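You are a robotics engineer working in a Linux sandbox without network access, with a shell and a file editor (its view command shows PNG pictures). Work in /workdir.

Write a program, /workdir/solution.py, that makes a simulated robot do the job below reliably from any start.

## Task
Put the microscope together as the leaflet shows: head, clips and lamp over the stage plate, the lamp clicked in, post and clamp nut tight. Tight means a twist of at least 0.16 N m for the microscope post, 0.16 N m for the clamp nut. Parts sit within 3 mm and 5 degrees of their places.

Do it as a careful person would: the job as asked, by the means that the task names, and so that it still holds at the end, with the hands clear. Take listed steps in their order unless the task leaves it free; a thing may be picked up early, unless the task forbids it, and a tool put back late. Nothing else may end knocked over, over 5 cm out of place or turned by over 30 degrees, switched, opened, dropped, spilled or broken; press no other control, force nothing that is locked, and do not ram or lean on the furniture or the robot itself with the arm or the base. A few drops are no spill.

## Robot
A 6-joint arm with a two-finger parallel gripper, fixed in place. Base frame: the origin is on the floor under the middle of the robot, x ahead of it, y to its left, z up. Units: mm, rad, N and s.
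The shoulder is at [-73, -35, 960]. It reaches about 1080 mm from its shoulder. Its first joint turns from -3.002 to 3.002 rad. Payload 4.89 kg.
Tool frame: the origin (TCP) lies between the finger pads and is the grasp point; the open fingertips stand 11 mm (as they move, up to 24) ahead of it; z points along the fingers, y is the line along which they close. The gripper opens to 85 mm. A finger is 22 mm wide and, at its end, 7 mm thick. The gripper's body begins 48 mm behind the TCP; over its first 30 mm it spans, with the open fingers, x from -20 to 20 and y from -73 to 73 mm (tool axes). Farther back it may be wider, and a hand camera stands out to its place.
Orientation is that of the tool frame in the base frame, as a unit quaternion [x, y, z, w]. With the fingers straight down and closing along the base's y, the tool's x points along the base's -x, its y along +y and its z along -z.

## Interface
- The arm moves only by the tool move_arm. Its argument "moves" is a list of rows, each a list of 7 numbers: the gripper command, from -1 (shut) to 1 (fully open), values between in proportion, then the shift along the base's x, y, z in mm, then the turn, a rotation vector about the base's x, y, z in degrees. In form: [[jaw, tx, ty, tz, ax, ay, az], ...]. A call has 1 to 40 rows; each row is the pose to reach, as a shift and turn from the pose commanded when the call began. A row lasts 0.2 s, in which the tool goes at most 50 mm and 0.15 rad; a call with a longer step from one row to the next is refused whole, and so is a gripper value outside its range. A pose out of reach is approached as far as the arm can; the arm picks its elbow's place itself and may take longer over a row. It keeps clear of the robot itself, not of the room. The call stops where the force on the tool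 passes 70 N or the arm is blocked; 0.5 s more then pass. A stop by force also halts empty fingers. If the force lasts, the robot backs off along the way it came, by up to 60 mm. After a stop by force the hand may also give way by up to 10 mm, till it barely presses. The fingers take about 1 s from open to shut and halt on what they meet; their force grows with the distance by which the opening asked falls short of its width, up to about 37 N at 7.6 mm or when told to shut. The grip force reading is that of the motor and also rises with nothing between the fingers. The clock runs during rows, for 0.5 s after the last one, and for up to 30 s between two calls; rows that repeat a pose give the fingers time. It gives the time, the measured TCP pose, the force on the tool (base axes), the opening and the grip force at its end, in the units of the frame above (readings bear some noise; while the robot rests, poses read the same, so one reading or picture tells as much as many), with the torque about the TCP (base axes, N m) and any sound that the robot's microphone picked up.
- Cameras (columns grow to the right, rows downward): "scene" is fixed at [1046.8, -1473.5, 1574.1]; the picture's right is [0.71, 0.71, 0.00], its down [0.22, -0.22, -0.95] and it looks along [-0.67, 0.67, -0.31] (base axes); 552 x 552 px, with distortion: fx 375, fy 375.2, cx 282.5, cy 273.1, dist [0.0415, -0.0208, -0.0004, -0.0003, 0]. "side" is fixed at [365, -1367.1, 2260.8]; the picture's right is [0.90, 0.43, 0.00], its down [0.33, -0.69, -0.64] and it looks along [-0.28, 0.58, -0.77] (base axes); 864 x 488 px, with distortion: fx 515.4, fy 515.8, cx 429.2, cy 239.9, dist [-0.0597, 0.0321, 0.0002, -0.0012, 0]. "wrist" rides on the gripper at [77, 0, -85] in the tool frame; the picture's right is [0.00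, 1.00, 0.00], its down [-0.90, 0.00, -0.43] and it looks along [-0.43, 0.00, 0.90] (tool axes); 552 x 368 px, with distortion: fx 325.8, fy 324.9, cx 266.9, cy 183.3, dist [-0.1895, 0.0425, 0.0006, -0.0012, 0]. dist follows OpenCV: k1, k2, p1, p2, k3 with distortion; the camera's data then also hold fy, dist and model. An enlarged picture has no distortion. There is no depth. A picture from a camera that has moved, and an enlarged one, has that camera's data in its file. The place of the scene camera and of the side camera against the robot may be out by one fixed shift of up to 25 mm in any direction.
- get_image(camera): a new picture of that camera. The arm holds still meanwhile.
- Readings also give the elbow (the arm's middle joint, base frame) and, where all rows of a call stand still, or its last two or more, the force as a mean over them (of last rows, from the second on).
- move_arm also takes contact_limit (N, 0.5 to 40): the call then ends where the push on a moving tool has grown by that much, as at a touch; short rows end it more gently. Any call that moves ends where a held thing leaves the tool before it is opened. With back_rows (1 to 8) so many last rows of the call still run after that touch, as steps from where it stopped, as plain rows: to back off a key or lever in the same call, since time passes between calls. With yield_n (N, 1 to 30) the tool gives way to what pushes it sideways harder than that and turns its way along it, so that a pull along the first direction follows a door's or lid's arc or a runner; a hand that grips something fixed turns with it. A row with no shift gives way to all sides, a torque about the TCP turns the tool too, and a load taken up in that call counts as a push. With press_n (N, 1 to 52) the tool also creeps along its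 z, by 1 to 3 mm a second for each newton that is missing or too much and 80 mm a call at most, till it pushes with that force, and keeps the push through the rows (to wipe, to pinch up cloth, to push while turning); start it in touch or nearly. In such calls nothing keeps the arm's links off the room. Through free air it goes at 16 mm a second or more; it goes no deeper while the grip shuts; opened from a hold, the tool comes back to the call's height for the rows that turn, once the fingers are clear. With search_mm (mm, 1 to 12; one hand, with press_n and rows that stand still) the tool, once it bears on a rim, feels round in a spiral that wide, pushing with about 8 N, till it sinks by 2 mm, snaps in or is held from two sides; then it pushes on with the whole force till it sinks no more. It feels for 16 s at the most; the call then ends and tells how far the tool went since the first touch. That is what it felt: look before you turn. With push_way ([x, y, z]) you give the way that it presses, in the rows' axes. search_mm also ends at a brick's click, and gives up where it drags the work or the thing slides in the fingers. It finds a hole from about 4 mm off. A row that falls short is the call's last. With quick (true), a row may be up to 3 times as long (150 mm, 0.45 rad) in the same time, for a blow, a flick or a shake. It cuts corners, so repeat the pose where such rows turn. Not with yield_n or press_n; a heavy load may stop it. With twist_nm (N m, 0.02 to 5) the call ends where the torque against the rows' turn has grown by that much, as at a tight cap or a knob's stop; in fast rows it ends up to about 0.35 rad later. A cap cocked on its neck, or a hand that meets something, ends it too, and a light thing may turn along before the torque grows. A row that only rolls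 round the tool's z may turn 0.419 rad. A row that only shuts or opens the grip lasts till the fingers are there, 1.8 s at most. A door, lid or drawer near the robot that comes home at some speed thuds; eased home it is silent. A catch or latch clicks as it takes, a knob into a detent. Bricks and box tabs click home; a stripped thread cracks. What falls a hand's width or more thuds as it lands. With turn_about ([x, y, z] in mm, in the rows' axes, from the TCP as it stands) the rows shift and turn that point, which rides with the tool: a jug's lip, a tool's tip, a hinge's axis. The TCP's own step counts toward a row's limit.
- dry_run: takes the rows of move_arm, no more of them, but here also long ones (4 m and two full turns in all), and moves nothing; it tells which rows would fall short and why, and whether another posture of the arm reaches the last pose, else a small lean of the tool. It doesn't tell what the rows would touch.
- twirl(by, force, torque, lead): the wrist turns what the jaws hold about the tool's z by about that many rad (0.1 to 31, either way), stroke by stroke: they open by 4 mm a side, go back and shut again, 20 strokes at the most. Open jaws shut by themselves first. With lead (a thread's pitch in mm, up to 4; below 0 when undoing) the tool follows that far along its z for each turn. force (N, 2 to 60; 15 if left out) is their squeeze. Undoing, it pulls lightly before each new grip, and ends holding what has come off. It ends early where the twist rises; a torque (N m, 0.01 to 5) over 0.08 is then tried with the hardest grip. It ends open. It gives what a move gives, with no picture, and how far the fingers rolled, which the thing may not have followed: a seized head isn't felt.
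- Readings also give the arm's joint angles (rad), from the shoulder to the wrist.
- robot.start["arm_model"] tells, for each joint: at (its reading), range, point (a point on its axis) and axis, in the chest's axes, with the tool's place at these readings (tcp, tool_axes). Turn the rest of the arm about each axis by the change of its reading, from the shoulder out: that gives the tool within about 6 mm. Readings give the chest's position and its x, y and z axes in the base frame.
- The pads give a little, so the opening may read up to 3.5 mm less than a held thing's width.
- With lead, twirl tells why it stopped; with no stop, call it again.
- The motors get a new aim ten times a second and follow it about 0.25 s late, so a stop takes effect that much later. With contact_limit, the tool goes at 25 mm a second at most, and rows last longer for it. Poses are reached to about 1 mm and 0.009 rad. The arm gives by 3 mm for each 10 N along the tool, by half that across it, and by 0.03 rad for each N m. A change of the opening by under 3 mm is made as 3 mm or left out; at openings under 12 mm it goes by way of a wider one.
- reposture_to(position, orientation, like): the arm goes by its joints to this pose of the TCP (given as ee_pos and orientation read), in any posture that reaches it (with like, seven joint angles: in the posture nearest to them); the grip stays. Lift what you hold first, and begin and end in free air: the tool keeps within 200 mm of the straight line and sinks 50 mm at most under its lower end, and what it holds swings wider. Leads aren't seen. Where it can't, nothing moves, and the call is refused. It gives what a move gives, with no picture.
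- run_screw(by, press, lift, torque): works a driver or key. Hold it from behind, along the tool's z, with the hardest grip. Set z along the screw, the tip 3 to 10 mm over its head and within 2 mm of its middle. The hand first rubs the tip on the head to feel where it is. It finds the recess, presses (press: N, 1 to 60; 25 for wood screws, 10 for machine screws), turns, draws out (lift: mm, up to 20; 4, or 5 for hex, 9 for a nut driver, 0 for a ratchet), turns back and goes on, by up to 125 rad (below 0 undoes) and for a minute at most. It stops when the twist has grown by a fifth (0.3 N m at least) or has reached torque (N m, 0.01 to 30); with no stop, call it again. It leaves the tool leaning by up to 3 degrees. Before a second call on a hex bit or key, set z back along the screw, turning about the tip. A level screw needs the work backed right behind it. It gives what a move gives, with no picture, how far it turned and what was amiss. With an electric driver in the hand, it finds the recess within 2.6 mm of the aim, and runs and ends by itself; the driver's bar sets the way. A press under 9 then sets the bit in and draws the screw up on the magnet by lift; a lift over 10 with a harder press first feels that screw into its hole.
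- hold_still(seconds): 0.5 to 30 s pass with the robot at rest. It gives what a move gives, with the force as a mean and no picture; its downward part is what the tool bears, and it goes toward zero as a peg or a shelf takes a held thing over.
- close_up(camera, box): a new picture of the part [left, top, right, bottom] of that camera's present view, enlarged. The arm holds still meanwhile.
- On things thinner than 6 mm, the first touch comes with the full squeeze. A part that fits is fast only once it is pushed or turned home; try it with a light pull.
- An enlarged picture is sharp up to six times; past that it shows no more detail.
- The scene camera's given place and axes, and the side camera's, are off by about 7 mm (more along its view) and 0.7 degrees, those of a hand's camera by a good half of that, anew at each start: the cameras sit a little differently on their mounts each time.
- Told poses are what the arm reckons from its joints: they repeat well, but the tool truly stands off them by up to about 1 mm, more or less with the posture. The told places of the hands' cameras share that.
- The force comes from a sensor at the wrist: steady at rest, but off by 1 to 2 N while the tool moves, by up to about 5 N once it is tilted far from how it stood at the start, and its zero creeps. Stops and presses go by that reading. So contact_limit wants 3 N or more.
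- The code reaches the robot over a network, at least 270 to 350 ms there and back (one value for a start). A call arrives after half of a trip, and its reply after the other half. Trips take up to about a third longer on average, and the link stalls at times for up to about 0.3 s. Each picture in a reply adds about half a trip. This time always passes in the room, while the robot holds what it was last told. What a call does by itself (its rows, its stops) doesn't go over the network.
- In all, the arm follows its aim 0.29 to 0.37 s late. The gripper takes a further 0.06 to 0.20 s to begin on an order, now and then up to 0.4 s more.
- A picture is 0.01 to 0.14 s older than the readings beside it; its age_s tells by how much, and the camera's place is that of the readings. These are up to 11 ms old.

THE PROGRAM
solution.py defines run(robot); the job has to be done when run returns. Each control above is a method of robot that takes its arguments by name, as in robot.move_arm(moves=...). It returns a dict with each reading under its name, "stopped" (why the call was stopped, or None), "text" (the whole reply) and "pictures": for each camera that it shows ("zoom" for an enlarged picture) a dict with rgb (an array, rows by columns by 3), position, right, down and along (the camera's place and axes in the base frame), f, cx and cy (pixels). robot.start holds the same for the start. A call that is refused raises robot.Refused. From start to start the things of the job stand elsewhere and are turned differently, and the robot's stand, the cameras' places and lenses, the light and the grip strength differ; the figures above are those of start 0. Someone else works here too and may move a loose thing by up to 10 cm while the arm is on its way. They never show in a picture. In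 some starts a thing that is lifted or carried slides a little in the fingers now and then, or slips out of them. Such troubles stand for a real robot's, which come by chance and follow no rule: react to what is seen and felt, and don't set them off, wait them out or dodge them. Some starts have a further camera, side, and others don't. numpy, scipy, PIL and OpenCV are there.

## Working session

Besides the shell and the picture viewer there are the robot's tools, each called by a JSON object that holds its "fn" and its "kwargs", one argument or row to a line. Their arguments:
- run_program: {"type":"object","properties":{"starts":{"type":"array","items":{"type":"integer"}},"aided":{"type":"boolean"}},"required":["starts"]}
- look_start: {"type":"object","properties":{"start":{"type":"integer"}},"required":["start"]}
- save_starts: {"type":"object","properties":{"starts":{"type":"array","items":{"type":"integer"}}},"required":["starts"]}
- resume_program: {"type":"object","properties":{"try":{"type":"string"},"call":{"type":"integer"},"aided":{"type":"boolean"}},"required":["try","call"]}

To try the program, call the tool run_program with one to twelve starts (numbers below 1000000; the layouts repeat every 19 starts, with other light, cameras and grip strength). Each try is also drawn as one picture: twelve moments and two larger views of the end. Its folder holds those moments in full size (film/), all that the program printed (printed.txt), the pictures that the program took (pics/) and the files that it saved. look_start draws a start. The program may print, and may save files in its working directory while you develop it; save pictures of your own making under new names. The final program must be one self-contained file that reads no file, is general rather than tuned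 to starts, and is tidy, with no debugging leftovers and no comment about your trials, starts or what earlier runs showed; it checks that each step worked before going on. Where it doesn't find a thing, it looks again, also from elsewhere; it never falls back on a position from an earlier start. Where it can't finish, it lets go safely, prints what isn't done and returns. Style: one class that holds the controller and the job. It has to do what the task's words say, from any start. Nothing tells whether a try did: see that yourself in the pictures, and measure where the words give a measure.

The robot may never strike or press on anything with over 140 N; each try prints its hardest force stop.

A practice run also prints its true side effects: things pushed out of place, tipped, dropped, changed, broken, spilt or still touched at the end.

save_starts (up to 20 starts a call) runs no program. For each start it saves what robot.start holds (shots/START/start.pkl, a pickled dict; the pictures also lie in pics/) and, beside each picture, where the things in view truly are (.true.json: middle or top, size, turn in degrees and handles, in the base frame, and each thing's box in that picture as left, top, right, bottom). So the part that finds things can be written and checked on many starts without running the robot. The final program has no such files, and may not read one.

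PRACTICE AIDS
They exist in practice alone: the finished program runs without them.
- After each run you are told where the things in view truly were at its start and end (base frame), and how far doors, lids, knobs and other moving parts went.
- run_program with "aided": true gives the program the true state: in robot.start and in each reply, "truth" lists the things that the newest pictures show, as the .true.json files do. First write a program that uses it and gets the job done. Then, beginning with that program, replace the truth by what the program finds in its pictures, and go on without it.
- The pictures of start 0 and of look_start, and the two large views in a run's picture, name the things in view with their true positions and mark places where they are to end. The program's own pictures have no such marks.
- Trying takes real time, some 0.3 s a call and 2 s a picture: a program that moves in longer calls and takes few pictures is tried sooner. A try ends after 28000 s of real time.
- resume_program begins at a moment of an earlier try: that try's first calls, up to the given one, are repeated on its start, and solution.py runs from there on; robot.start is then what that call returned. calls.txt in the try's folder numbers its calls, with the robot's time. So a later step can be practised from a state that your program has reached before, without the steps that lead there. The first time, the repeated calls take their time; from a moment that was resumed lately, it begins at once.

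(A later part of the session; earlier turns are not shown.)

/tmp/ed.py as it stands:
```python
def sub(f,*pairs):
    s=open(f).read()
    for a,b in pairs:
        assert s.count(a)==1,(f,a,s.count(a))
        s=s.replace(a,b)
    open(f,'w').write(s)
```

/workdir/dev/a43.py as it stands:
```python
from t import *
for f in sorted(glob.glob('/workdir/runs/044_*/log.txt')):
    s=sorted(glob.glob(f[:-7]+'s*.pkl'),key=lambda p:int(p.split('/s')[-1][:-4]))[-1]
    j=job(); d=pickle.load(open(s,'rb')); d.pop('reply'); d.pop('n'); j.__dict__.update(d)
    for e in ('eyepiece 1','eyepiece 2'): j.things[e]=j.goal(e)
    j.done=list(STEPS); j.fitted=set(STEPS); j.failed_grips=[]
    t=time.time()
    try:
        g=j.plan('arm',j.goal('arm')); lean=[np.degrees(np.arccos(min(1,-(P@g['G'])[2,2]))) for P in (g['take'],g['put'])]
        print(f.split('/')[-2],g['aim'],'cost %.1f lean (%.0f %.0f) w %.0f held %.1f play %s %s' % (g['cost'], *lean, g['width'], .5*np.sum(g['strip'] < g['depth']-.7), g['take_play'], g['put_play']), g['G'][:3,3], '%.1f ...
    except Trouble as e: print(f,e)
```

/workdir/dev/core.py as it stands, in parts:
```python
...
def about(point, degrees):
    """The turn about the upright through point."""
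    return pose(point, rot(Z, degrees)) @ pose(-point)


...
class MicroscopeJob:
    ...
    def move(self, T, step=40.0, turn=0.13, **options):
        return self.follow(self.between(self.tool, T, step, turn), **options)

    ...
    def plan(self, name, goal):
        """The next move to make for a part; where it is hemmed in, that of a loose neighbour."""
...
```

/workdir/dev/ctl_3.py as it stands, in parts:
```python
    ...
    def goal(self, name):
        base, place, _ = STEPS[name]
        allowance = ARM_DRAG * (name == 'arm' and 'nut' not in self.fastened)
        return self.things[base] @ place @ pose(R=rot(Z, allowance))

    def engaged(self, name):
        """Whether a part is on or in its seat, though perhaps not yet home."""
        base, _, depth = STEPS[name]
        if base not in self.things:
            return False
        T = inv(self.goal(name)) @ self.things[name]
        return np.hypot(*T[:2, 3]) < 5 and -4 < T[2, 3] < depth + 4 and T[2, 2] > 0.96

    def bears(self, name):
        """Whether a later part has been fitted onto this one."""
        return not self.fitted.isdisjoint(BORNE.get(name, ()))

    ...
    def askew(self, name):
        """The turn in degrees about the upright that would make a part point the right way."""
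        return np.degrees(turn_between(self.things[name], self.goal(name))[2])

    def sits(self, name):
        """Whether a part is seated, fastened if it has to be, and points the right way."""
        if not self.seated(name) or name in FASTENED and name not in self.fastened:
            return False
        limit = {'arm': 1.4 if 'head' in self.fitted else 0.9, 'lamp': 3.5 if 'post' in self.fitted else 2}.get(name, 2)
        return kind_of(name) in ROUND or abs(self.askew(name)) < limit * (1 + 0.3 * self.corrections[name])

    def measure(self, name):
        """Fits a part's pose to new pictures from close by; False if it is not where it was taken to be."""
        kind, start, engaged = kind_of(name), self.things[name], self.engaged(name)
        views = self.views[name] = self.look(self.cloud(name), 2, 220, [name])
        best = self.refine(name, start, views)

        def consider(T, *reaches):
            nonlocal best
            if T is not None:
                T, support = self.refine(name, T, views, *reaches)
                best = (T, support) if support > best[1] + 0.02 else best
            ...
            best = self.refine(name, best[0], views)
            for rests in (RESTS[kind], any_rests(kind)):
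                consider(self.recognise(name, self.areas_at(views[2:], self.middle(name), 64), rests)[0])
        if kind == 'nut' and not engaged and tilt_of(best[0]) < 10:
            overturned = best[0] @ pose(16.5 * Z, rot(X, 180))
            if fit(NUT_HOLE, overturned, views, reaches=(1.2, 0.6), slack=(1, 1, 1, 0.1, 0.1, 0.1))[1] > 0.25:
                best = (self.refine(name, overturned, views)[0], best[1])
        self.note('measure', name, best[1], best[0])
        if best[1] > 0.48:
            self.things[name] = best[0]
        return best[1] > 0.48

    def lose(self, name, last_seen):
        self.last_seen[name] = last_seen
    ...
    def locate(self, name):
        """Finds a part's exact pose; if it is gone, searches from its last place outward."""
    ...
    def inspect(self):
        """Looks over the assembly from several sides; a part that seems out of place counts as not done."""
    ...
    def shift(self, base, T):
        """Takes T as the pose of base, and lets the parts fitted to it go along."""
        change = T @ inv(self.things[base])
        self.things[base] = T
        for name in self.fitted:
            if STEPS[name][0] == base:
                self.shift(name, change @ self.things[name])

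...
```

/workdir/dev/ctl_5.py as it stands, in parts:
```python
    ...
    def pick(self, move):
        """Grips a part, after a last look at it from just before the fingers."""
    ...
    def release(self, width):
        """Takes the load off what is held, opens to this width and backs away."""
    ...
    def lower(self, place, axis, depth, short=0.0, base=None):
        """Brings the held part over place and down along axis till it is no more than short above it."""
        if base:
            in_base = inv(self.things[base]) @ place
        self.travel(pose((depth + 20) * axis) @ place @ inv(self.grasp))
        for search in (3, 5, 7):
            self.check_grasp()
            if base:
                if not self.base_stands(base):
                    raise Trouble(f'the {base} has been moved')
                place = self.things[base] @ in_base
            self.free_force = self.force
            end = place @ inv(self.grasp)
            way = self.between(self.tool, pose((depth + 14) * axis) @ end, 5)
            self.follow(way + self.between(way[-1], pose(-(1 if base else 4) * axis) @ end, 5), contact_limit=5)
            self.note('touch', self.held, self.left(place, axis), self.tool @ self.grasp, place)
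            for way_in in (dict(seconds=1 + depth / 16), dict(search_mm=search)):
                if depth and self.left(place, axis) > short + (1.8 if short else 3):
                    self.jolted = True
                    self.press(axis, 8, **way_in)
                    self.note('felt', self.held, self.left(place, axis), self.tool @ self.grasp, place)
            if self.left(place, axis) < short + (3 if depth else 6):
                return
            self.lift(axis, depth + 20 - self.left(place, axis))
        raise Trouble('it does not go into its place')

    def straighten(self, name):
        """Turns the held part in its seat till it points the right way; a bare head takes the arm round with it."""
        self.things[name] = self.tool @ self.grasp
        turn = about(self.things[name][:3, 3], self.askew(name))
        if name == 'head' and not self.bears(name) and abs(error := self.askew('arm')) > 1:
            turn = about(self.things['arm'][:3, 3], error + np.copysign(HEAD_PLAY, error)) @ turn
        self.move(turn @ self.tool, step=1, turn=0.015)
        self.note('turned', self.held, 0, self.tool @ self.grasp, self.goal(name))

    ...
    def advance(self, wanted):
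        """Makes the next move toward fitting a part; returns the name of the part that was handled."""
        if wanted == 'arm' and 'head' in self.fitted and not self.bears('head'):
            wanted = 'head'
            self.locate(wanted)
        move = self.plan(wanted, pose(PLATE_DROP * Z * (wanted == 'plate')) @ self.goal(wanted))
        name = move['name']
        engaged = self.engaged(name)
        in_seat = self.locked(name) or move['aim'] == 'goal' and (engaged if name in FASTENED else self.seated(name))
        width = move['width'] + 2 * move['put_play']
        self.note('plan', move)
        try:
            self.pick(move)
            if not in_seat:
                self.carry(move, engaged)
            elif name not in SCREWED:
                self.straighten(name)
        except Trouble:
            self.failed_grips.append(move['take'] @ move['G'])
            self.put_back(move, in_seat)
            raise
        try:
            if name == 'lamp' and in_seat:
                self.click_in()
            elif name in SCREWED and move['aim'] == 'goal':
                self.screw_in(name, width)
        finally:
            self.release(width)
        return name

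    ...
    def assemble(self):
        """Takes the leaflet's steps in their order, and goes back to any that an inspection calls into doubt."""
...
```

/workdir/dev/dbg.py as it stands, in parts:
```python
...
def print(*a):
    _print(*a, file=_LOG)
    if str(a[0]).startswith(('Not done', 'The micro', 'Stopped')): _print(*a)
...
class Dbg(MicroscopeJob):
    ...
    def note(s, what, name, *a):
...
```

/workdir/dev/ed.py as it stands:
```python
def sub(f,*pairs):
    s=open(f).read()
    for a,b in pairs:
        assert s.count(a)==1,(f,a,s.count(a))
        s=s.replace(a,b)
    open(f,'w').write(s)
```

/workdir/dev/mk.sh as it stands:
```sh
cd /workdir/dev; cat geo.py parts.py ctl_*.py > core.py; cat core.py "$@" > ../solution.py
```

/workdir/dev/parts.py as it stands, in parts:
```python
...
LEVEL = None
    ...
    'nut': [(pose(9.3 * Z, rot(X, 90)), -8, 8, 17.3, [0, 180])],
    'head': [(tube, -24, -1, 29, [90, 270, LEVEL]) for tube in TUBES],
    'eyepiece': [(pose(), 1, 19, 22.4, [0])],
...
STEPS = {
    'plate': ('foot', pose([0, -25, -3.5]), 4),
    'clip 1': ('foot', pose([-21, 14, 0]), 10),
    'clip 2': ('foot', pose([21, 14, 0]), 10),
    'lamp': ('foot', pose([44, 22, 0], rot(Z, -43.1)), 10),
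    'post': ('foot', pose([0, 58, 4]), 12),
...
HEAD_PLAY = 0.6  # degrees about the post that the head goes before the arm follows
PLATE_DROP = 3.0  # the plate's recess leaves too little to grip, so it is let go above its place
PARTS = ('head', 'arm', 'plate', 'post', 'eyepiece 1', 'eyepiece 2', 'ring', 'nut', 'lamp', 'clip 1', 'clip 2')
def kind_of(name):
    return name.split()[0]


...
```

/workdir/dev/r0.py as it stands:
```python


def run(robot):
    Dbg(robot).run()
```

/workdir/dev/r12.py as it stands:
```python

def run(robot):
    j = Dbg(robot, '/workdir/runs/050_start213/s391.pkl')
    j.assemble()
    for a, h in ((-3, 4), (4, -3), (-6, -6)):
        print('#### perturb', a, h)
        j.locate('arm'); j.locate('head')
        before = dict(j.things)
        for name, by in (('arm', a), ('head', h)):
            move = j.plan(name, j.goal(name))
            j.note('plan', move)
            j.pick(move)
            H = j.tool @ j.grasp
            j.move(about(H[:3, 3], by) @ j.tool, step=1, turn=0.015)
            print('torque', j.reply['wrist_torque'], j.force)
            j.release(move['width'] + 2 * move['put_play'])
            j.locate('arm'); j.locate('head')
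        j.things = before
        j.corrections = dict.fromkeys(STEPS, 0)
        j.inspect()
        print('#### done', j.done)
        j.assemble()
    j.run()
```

```bash
cd /workdir/dev; cat > /tmp/e14.py <<'E'
from ed import sub
sub('parts.py', ("(tube, -24, -1, 29, [90, 270, LEVEL])", "(tube, -24, -1, 29, [*range(0, 360, 30), LEVEL])"),
 ("PLATE_DROP = ", "COLLAR_PLAY = 2.5  # degrees that the hand goes before the clamped arm follows, held by its round collar\nPLATE_DROP = "))
sub('ctl_5.py', ("def straighten(self, name):", "def straighten(self, name, firm):"),
 ("""        turn = about(self.things[name][:3, 3], self.askew(name))
""", """        error = self.askew(name)
        turn = about(self.things[name][:3, 3], error + np.copysign(COLLAR_PLAY, error) * (name == 'arm' and not firm))
"""), ("self.straighten(name)", "self.straighten(name, move['firm'])"))
sub('ctl_3.py', ("kind, start, engaged = kind_of(name), self.things[name], self.engaged(name)", "kind, start, engaged = kind_of(name), self.things[name], name in self.fitted or self.engaged(name)"))
E
PYTHONPATH=. python3 /tmp/e14.py; sed -i "s/(-3, 4), (4, -3), (-6, -6)/(-5, 4), (6, -3), (-7, -5)/" r12.py; sh mk.sh dbg.py r12.py; sed -i "s/plan('arm',j.goal('arm'))/plan('head',j.goal('head'))/; s/044_/04[0-4]_/" a43.py; python3 a43.py
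```

```text
041_start107 goal cost 2.3 lean (25 24) w 29 held 9.5 play 6 6 [ 28.   -18.71 110.35] 1.4s
041_start112 goal cost 2.3 lean (25 25) w 29 held 9.5 play 6 6 [ 28.   -18.71 110.35] 1.5s
041_start114 goal cost 2.3 lean (25 24) w 29 held 9.5 play 6 6 [ 28.   -18.71 110.35] 1.5s
041_start116 goal cost 2.3 lean (25 25) w 29 held 9.5 play 6 6 [-28.   -18.71 110.35] 1.2s
041_start122 goal cost 11.7 lean (20 20) w 29 held 7.0 play 6 3.5 [ 28.     4.77 106.97] 5.4s
041_start125 goal cost 2.4 lean (25 25) w 29 held 9.5 play 6 6 [ 28.   -18.71 110.35] 1.0s
041_start136 goal cost 11.7 lean (20 20) w 29 held 7.0 play 6 3.5 [ 28.     4.77 106.97] 5.1s
041_start137 goal cost 2.3 lean (25 24) w 29 held 9.5 play 6 6 [ 28.   -18.71 110.35] 1.1s
041_start138 goal cost 11.8 lean (20 20) w 29 held 5.0 play 3.5 6 [-28.     8.7  100.71] 6.4s
041_start151 goal cost 2.3 lean (25 25) w 29 held 9.5 play 6 6 [ 28.   -18.71 110.35] 1.8s
041_start158 goal cost 2.4 lean (18 18) w 29 held 8.5 play 6 6 [ 28.   -18.15 112.1 ] 1.8s
041_start77 goal cost 2.3 lean (25 25) w 29 held 9.5 play 6 6 [ 28.   -18.71 110.35] 1.8s
042_start125 goal cost 2.4 lean (25 25) w 29 held 9.5 play 6 6 [ 28.   -18.71 110.35] 1.1s
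042_start57 goal cost 11.4 lean (18 19) w 29 held 5.0 play 3.5 6 [-28.    8.7 100.7] 5.5s
/workdir/runs/042_start59/log.txt there is no way to grip it
042_start63 goal cost 2.8 lean (25 25) w 29 held 9.5 play 6 6 [ 28.   -18.7  110.35] 1.5s
042_start65 goal cost 2.9 lean (18 19) w 29 held 8.5 play 6 6 [ 28.   -14.04 113.39] 1.6s
042_start67 goal cost 2.4 lean (25 25) w 29 held 9.5 play 6 6 [ 28.   -18.71 110.35] 1.2s
043_start125 goal cost 2.3 lean (25 25) w 29 held 9.5 play 6 6 [ 28.   -18.71 110.35] 1.7s
043_start57 goal cost 2.3 lean (25 25) w 29 held 9.5 play 6 6 [ 28.   -18.71 110.35] 1.7s
043_start59 goal cost 2.8 lean (18 17) w 29 held 8.5 play 6 6 [ 28.   -16.1  112.74] 1.3s
043_start63 goal cost 2.4 lean (18 17) w 29 held 8.5 play 6 6 [ 28.   -18.15 112.1 ] 1.4s
043_start65 goal cost 2.3 lean (25 25) w 29 held 9.5 play 6 6 [ 28.   -18.71 110.35] 1.3s
043_start67 goal cost 2.4 lean (27 27) w 29 held 9.5 play 6 6 [ 28.   -18.81 110.58] 1.3s
044_start200 goal cost 2.3 lean (25 24) w 29 held 9.5 play 6 6 [ 28.   -18.71 110.35] 1.4s
044_start201 goal cost 2.4 lean (25 25) w 29 held 9.5 play 6 6 [ 28.   -18.71 110.35] 1.5s
044_start202 goal cost 2.4 lean (18 18) w 29 held 8.5 play 6 6 [ 28.   -14.04 113.4 ] 1.5s
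044_start203 goal cost 6.0 lean (48 48) w 29 held 6.5 play 6 6 [ 28.   -30.47 104.09] 3.4s
044_start204 goal cost 10.3 lean (12 13) w 29 held 6.0 play 6 3.5 [ 28.     1.91 110.98] 5.0s
044_start205 goal cost 12.5 lean (20 20) w 29 held 5.0 play 3.5 6 [ 28.     8.75 100.84] 6.5s
044_start206 goal cost 2.4 lean (25 25) w 29 held 9.5 play 6 6 [ 28.   -18.71 110.35] 1.6s
044_start207 goal cost 2.3 lean (25 25) w 29 held 9.5 play 6 6 [ 28.   -18.71 110.35] 1.5s
044_start208 goal cost 3.8 lean (10 10) w 29 held 7.5 play 6 3.5 [ 28.    -8.72 114.94] 2.2s
044_start209 goal cost 2.3 lean (25 25) w 29 held 9.5 play 6 6 [ 28.   -18.71 110.35] 1.8s
044_start210 goal cost 2.4 lean (25 25) w 29 held 9.5 play 6 6 [ 28.   -18.71 110.35] 1.6s
044_start211 goal cost 2.4 lean (25 25) w 29 held 9.5 play 6 6 [-28.   -18.74 110.42] 1.4s
```

```bash
cd /workdir/dev; cat > /tmp/e15.py <<'E'
from ed import sub
sub('parts.py', ("(tube, -24, -1, 29, [*range(0, 360, 30), LEVEL])", "(tube, -24, -1, 34, [90, 270, LEVEL])"))
E
PYTHONPATH=. python3 /tmp/e15.py; sh mk.sh dbg.py r12.py; python3 a43.py | awk '{print $1,$4,$6,$7,$11}' | tr '\n' ';'
```

```text
041_start107 2.3 (25 24) 9.5;041_start112 2.3 (25 25) 9.5;041_start114 2.3 (25 24) 9.5;041_start116 2.3 (25 25) 9.5;041_start122 2.3 (25 25) 9.5;041_start125 2.4 (25 25) 9.5;041_start136 2.3 (25 25) 9.5;041_start137 2.3 (25 24) 9.5;041_start138 2.3 (25 25) 9.5;041_start151 2.3 (25 25) 9.5;041_start158 2.4 (18 18) 8.5;041_start77 2.3 (25 25) 9.5;042_start125 2.4 (25 25) 9.5;042_start57 2.4 (19 19) 8.5;/workdir/runs/042_start59/log.txt no to grip ;042_start63 2.8 (25 25) 9.5;042_start65 2.9 (18 19) 8.5;042_start67 2.4 (25 25) 9.5;043_start125 2.3 (25 25) 9.5;043_start57 2.3 (25 25) 9.5;043_start59 2.8 (18 17) 8.5;043_start63 2.4 (18 17) 8.5;043_start65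 2.3 (25 25) 9.5;043_start67 2.4 (27 27) 9.5;044_start200 2.3 (25 24) 9.5;044_start201 2.3 (25 25) 9.5;044_start202 2.3 (18 18) 8.5;044_start203 2.3 (18 18) 8.5;044_start204 2.3 (25 24) 9.5;044_start205 2.3 (25 25) 9.5;044_start206 2.3 (25 25) 9.5;044_start207 2.3 (25 25) 9.5;044_start208 2.3 (25 25) 9.5;044_start209 2.3 (25 25) 9.5;044_start210 2.3 (25 25) 9.5;044_start211 2.3 (25 25) 9.5;
```

{"fn": "resume_program", "kwargs": {
  "try": "050_start213",
  "call": 391
}}

```text
start 213: the program crashed; ended at 1298 s after 66 calls; force stops 0; side effects: none; picture: runs/054_start213/film.png
truly, at the start (base frame, mm): round stage plate middle [264.0, 801.0, 754.0], turned -34.0 degrees; stage clip middle [192.0, 737.0, 758.0], turned -34.0 degrees; stage clip middle [230.0, 711.0, 758.0], turned -34.0 degrees; stop ring middle [178.0, 793.0, 750.0], turned 131.0 degrees; focus arm middle [105.0, 861.0, 764.0], turned -34.0 degrees; microscope head middle [518.0, 338.0, 797.0], turned 20.0 degrees; eyepiece middle [380.0, 435.0, 766.0], turned -50.0 degrees; eyepiece middle [519.0, 454.0, 766.0], turned -49.0 degrees; spot lamp middle [449.0, 460.0, 752.0], turned -12.0 degrees; microscope post middle [203.0, 855.0, 811.0], turned -34.0 degrees; clamp nut middle [132.0, 750.0, 753.0], turned -34.0 degrees; microscope foot middle [357.0, 626.0, 759.0], turned -45.0 degrees; blue parts tray middle [168.0, 812.0, 748.0], turned -34.0 degrees
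truly, at the end (base frame, mm): round stage plate middle [340.0, 608.0, 762.0], turned -69.0 degrees; stage clip middle [339.0, 637.0, 763.0], turned -45.0 degrees; stage clip middle [369.0, 607.0, 763.0], turned -45.0 degrees; stop ring middle [398.0, 666.0, 842.0], turned 97.0 degrees; focus arm middle [365.0, 633.0, 868.0], turned -45.0 degrees; microscope head middle [340.0, 607.0, 889.0], turned -43.0 degrees; eyepiece middle [310.0, 616.0, 937.0], turned -31.0 degrees; eyepiece middle [350.0, 578.0, 937.0], turned -36.0 degrees; spot lamp middle [393.0, 610.0, 788.0], turned -45.0 degrees; microscope post middle [398.0, 667.0, 833.0], turned -52.0 degrees; clamp nut middle [398.0, 667.0, 897.0], turned -172.0 degrees; microscope foot middle [357.0, 626.0, 759.0], turned -45.0 degrees; microscope leaflet middle [559.0, 796.0, 873.0], turned -49.0 degrees; blue parts tray middle [477.0, 406.0, 748.0], turned -50.0 degrees; blue parts tray middle [168.0, 812.0, 748.0], turned -34.0 degrees
Traceback (most recent call last):
  File "solution.py", line 1807, in run
    move = j.plan(name, j.goal(name))
  File "solution.py", line 1392, in plan
    raise Trouble('there is no way to grip it', weight=2)
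<run_path>.Trouble: there is no way to grip it
```

```bash
cd /workdir/runs/054_start213; grep -vE "inspect (plate|clip|lamp|post|ring|nut|eye)|before|down|foot foot" log.txt | cut -c1-170 | sed -n '12,150p'; cd /workdir/dev; cat > /tmp/e16.py <<'E'
E
cat geo.py | sed -n '/^def about/,/^def /p'
```

```text
[423] measure eyepiece 2 0.86 GOAL [0.6 1.2 0.5] [ 1.3  1.2 92.9]
[431] inspect head 0.74 GOAL [ 0.7  1.3 -0.5] [ 1.3 -0.6  1.6]
[431] inspect arm 0.72 GOAL [ 0.4  0.1 -0.9] [ 0.1  0.5 -0.2]
#### perturb -5 4
[435] measure arm 0.70 GOAL [0.4 0.4 0.3] [ 0.2  0.9 -0.6]
[439] measure head 0.72 GOAL [ 0.7  0.8 -0. ] [ 0.6 -0.8  2.3]
[439] plan arm goal cost 1.5 lean (15 15) w 36 held 32.5 play 6 6
[445] shut arm 0.64 [-0.2 -0.8 -0.5] [ 0.2 -0.4 -0.6] w=36.0
torque [-0.14, 0.26, 0.09] [-1.6 -1.7  1.1]
[453] measure arm 0.67 GOAL [-0.2  0.2 -0. ] [-0.6  1.  -0.5]
[457] measure head 0.64 [ 7.1  1.3 -0.1] [0.2 0.3 4.7] at [339.6 606.9 889.2] tilt 1
def about(point, degrees):
    """The turn about the upright through point."""
    return pose(point, rot(Z, degrees)) @ pose(-point)


def level(T):
```

```bash
cd /workdir/runs/054_start213; head -13 log.txt | cut -c1-200; cd /workdir/dev; cat > /tmp/e16.py <<'E'
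from ed import sub
import re
s=open('ctl_5.py').read()
a=s.index('    def straighten'); b=s.index("        self.note('turned'")
s=s[:a]+'''    def straighten(self, name):
        """Turns the held part in its seat till it points the right way; the head takes the arm round with it."""
        T = self.things[name] = self.tool @ self.grasp
        end = about(T[:3, 3], self.askew(name)) @ self.tool
        if name == 'head' and abs(error := self.askew('arm')) > 1:
            post, play = self.things['arm'][:3, 3], np.copysign(TUBE_PLAY if self.bears(name) else HEAD_PLAY, error)
            self.move(about(post, error + play) @ about(T[:3, 3], -play) @ end, step=1, turn=0.015)
            end, self.things['arm'] = about(post, error) @ end, about(post, error) @ self.things['arm']
        self.move(end, step=1, turn=0.015)
'''+s[b:]
open('ctl_5.py','w').write(s)
sub('ctl_5.py', ("self.straighten(name, move['firm'])", "self.straighten(name)"),
 ("if wanted == 'arm' and 'head' in self.fitted and not self.bears('head'):", "if wanted == 'arm' and 'head' in self.fitted:"))
sub('parts.py', ("COLLAR_PLAY = 2.5  # degrees that the hand goes before the clamped arm follows, held by its round collar\n", "TUBE_PLAY = 3.5  # the same where the head is held by one of its tubes\n"))
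sub('ctl_3.py', ("""        if best[1] > 0.48:
            self.things[name] = best[0]
""", """        if best[1] > 0.48:
            if name == 'head':
                self.shift(name, best[0])
            self.things[name] = best[0]
"""),
("""        limit = {'arm': 1.4 if 'head' in self.fitted else 0.9, 'lamp': 3.5 if 'post' in self.fitted else 2}.get(name, 2)
""", """        limit = {'arm': 0.9 + 0.5 * ('head' in self.fitted) + 0.5 * self.bears('head'),
                 'head': 2 + self.bears('head'), 'lamp': 2 + 1.5 * ('post' in self.fitted)}.get(name, 2)
"""))
E
PYTHONPATH=. python3 /tmp/e16.py; cat > r12.py <<'E'

def run(robot):
    j = Dbg(robot, '/workdir/runs/050_start213/s391.pkl')
    j.assemble()
    for a, h in ((-7, 8), (7, -3), (-8, 0)):
        print('#### perturb', a, h)
        j.locate('arm'); j.locate('head')
        move = j.plan('head', j.goal('head'))
        j.note('plan', move)
        before = dict(j.things)
        j.pick(move)
        H = j.tool @ j.grasp
        j.move(about(j.things['arm'][:3, 3], a) @ about(H[:3, 3], h) @ j.tool, step=1, turn=0.015)
        print('torque', j.reply['wrist_torque'], j.force)
        j.release(move['width'] + 2 * move['put_play'])
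        j.things = before
        j.corrections = dict.fromkeys(STEPS, 0)
        j.inspect()
        print('#### done', j.done)
        j.assemble()
    j.run()
E
sh mk.sh dbg.py r12.py
```

```text
== [391] t=1120 eyepiece 2
[395] measure eyepiece 2 0.94 [-0.2 -0.1  0.9] [-0.   0.1  0. ] at [518.3 453.5 767.9] tilt 0
[399] measure head 0.73 GOAL [-0.2  0.6 -1.3] [ 0.2 -0.4 -1.6]
[399] plan eyepiece 2 goal cost 1.3 lean (7 18) w 29 held 20.0 play 6 6
[402] before eyepiece 2 0.88 [-0.1  0.1  0.1] [   0.2   -0.  -134. ] at [518.5 453.4 767.9] tilt 0
[403] down eyepiece 2 0.00 [ 0.4 -0.4 -0. ] [-0.  -0.  -0.1] F=[1.5 0.7 0.8]
[405] shut eyepiece 2 0.83 [ 0.1 -0.2  0.4] [-0.3  0.2 -0.3] w=28.7
[408] grasp eyepiece 2 0.87 [ 0.1 -0.  -0.1] [-0. -0. -0.] w=28.7
[409] base head 0.66 [0.6 0.7 0. ] [ 0.   0.  -0.3] at [340.6 607.2 888.1] tilt 0
[410] touch eyepiece 2 19.57 [ 0.5  0.1 19.6] [ 0.  -0.  -0.3] F=[-0.9  1.1  0.7]
[411] felt eyepiece 2 6.37 [0.  0.  6.4] [0.1 0.1 0.2] F=[-0.3  0.6  1.1]
   [412] w=28.7 F=[-0.6  2.7  9.8] the tool went since the first touch: [1.0, -1.0, -0.5]
[412] felt eyepiece 2 0.70 [ 0.8 -1.3  0.7] [ 0.3 -0.5  0.7] F=[-0.6  2.7  9.8]
```

{"fn": "resume_program", "kwargs": {
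  "try": "050_start213",
  "call": 391
}}

```text
start 213: the program ran to its end; ended at 1639 s after 207 calls; force stops 0; side effects: none; picture: runs/055_start213/film.png
truly, at the start (base frame, mm): round stage plate middle [264.0, 801.0, 754.0], turned -34.0 degrees; stage clip middle [192.0, 737.0, 758.0], turned -34.0 degrees; stage clip middle [230.0, 711.0, 758.0], turned -34.0 degrees; stop ring middle [178.0, 793.0, 750.0], turned 131.0 degrees; focus arm middle [105.0, 861.0, 764.0], turned -34.0 degrees; microscope head middle [518.0, 338.0, 797.0], turned 20.0 degrees; eyepiece middle [380.0, 435.0, 766.0], turned -50.0 degrees; eyepiece middle [519.0, 454.0, 766.0], turned -49.0 degrees; spot lamp middle [449.0, 460.0, 752.0], turned -12.0 degrees; microscope post middle [203.0, 855.0, 811.0], turned -34.0 degrees; clamp nut middle [132.0, 750.0, 753.0], turned -34.0 degrees; microscope foot middle [357.0, 626.0, 759.0], turned -45.0 degrees; blue parts tray middle [168.0, 812.0, 748.0], turned -34.0 degrees
truly, at the end (base frame, mm): round stage plate middle [340.0, 608.0, 762.0], turned -69.0 degrees; stage clip middle [338.0, 637.0, 763.0], turned -46.0 degrees; stage clip middle [369.0, 607.0, 763.0], turned -45.0 degrees; stop ring middle [398.0, 666.0, 842.0], turned 99.0 degrees; focus arm middle [366.0, 632.0, 868.0], turned -43.0 degrees; microscope head middle [340.0, 605.0, 889.0], turned -45.0 degrees; eyepiece middle [311.0, 615.0, 937.0], turned -32.0 degrees; eyepiece middle [350.0, 575.0, 937.0], turned -35.0 degrees; spot lamp middle [393.0, 610.0, 788.0], turned -45.0 degrees; microscope post middle [398.0, 667.0, 833.0], turned -46.0 degrees; clamp nut middle [398.0, 667.0, 897.0], turned -169.0 degrees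; microscope foot middle [357.0, 626.0, 759.0], turned -45.0 degrees; microscope leaflet middle [559.0, 796.0, 873.0], turned -49.0 degrees; blue parts tray middle [477.0, 406.0, 748.0], turned -50.0 degrees
The microscope is assembled.
```

```bash
cd /workdir/runs/055_start213; grep -vE "inspect (plate|clip|lamp|post|ring|nut|eye)|before|down|foot foot|shut" log.txt | cut -c1-150 | sed -n '5,150p'
```

```text
[408] grasp eyepiece 2 0.88 [0.3 0.  1.7] [-0.1  0.5 -0.1] w=28.3
[409] base head 0.67 [0.4 0.7 0. ] [ 0.   0.  -0.1] at [340.5 607.3 888.1] tilt 0
[410] touch eyepiece 2 1.21 [ 0.  -0.1  1.2] [ 0.  -0.2 -0. ] F=[-1.1  0.5  0.8]
[417] measure eyepiece 2 0.90 GOAL [0.2 0.4 0.7] [ 0.2 -0.2 89.8]
[425] inspect head 0.75 GOAL [ 0.3  1.6 -0.3] [ 1.3 -0.6 -1.5]
[425] inspect arm 0.71 GOAL [ 0.4  0.3 -0.6] [ 0.1  0.3 -0.1]
#### perturb -7 8
[429] measure arm 0.69 GOAL [-0.   0.2 -0.4] [-0.7  0.9 -0. ]
[433] measure head 0.73 GOAL [ 0.5  1.5 -0.7] [ 1.7 -1.  -1.8]
[433] plan head goal cost 2.3 lean (26 24) w 34 held 9.5 play 6 6
torque [-0.43, -0.44, -0.23] [  3.4 -10.7   6.8]
[451] inspect head 0.74 GOAL [-0.6  1.2 -0.3] [ 1.9 -1.2 -1.7]
[451] inspect arm 0.74 GOAL [ 0.3  0.  -0.6] [ 0.2  0.5 -0.7]
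#### done ['plate', 'clip 1', 'clip 2', 'lamp', 'post', 'ring', 'nut', 'head', 'arm', 'eyepiece 1', 'eyepiece 2']
#### perturb 7 -3
[455] measure arm 0.68 GOAL [-0.6  0.  -0.7] [-0.7  1.3 -0.7]
[459] measure head 0.70 GOAL [-0.1  0.2 -0.9] [ 0.5 -1.  -1.2]
[459] plan head goal cost 2.3 lean (25 24) w 34 held 9.5 play 6 6
torque [-0.08, 0.04, 0.07] [-4.7  3.6  1.5]
[477] inspect head 0.32 GOAL [ 1.4  0.2 -1. ] [ 1.  -1.8  2.1]
[477] inspect arm 0.74 GOAL [ 0.2  0.3 -0.6] [0.2 0.7 3.6]
#### done ['plate', 'clip 1', 'clip 2', 'lamp', 'post', 'ring', 'nut']
== [477] t=1326 arm
[481] measure arm 0.68 GOAL [-0.1  0.1 -0. ] [-0.6  0.9  3.4]
[485] measure head 0.66 [8.1 1.5 0.6] [ 1.1 -0.2  4.8] at [343.8 602.4 889.2] tilt 1
[485] plan head goal cost 2.3 lean (26 24) w 34 held 9.5 play 6 6
[493] turned head 0.00 [-0.8  1.3 -0.8] [ 1.4 -0.8  0.2] F=[-0.9  0.8  1.7]
[500] measure head 0.66 GOAL [-0.8  1.2 -0.7] [ 1.4 -1.   0.3]
[504] measure arm 0.74 GOAL [ 0.2  0.6 -0.6] [-0.2  0.8 -1.1]
[512] inspect arm 0.77 GOAL [ 0.4  0.4 -0.3] [-0.1  0.5 -0.8]
== [512] t=1416 head
[516] measure head 0.68 GOAL [0.4 1.  0.1] [ 1.2 -0.9  1.2]
== [516] t=1427 eyepiece 1
[520] measure eyepiece 1 0.83 GOAL [-0.3 -0.1  0.5] [-0.3  1.2 91.2]
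== [520] t=1436 eyepiece 2
[524] measure eyepiece 2 0.89 GOAL [-0.3  0.5  0.1] [ 0.3  0.6 90.3]
#### perturb -8 0
[528] measure arm 0.70 GOAL [0.2 0.6 0.1] [ 0.2  0.9 -1. ]
[532] measure head 0.74 GOAL [0.2 0.4 0.4] [ 0.7 -0.9  1.3]
[532] plan head goal cost 2.5 lean (26 25) w 34 held 8.5 play 6 6
torque [-0.49, -0.27, -0.08] [ 4.9 -7.4  5.4]
[550] inspect arm 0.69 GOAL [-0.1  0.  -1.2] [-0.   0.9 -3.9]
[550] inspect head 0.39 GOAL [-4.7 -0.2  1.3] [ 0.4  1.5 -1.5]
#### done ['plate', 'clip 1', 'clip 2', 'lamp', 'post', 'ring', 'nut']
== [550] t=1512 arm
[554] measure arm 0.69 GOAL [ 0.2  0.3 -0.7] [ 0.1  0.5 -4.2]
[558] measure head 0.74 GOAL [-0.1  0.2  1.1] [ 0.8 -0.5 -2.4]
[558] plan head goal cost 2.5 lean (26 25) w 34 held 8.5 play 6 6
[566] turned head 0.00 [ 2.5 -0.   1. ] [ 0.7 -0.7 -0.1] F=[ 0.5 -0.3  1.6]
[573] measure head 0.66 GOAL [ 2.6 -0.2  1.3] [ 0.7 -0.7 -0.1]
[577] measure arm 0.70 GOAL [ 0.2  0.1 -1.2] [-0.5  0.5  1.3]
[585] inspect arm 0.77 GOAL [0.1 0.3 0.2] [0.6 0.6 1.5]
== [585] t=1606 head
[589] measure head 0.66 GOAL [0.4 0.2 0.6] [ 1.3 -0.6 -1.5]
== [589] t=1617 eyepiece 1
[593] measure eyepiece 1 0.87 GOAL [ 0.4  0.5 -0.3] [-0.2  0.2 90.6]
== [593] t=1627 eyepiece 2
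[597] measure eyepiece 2 0.87 GOAL [-0.1  0.  -0.3] [-0.3  0.9 89.9]
The microscope is assembled.
```

```bash
cd /workdir/dev; cat > /tmp/e17.py <<'E'
from ed import sub
sub('parts.py', ("TUBE_PLAY = 3.5", "TUBE_PLAY = 2.5"))
sub('ctl_5.py', ("dict(seconds=1 + depth / 16)", "dict(seconds=7)"))
E
PYTHONPATH=. python3 /tmp/e17.py; sh mk.sh dbg.py r0.py
```

```text
(no output)
```

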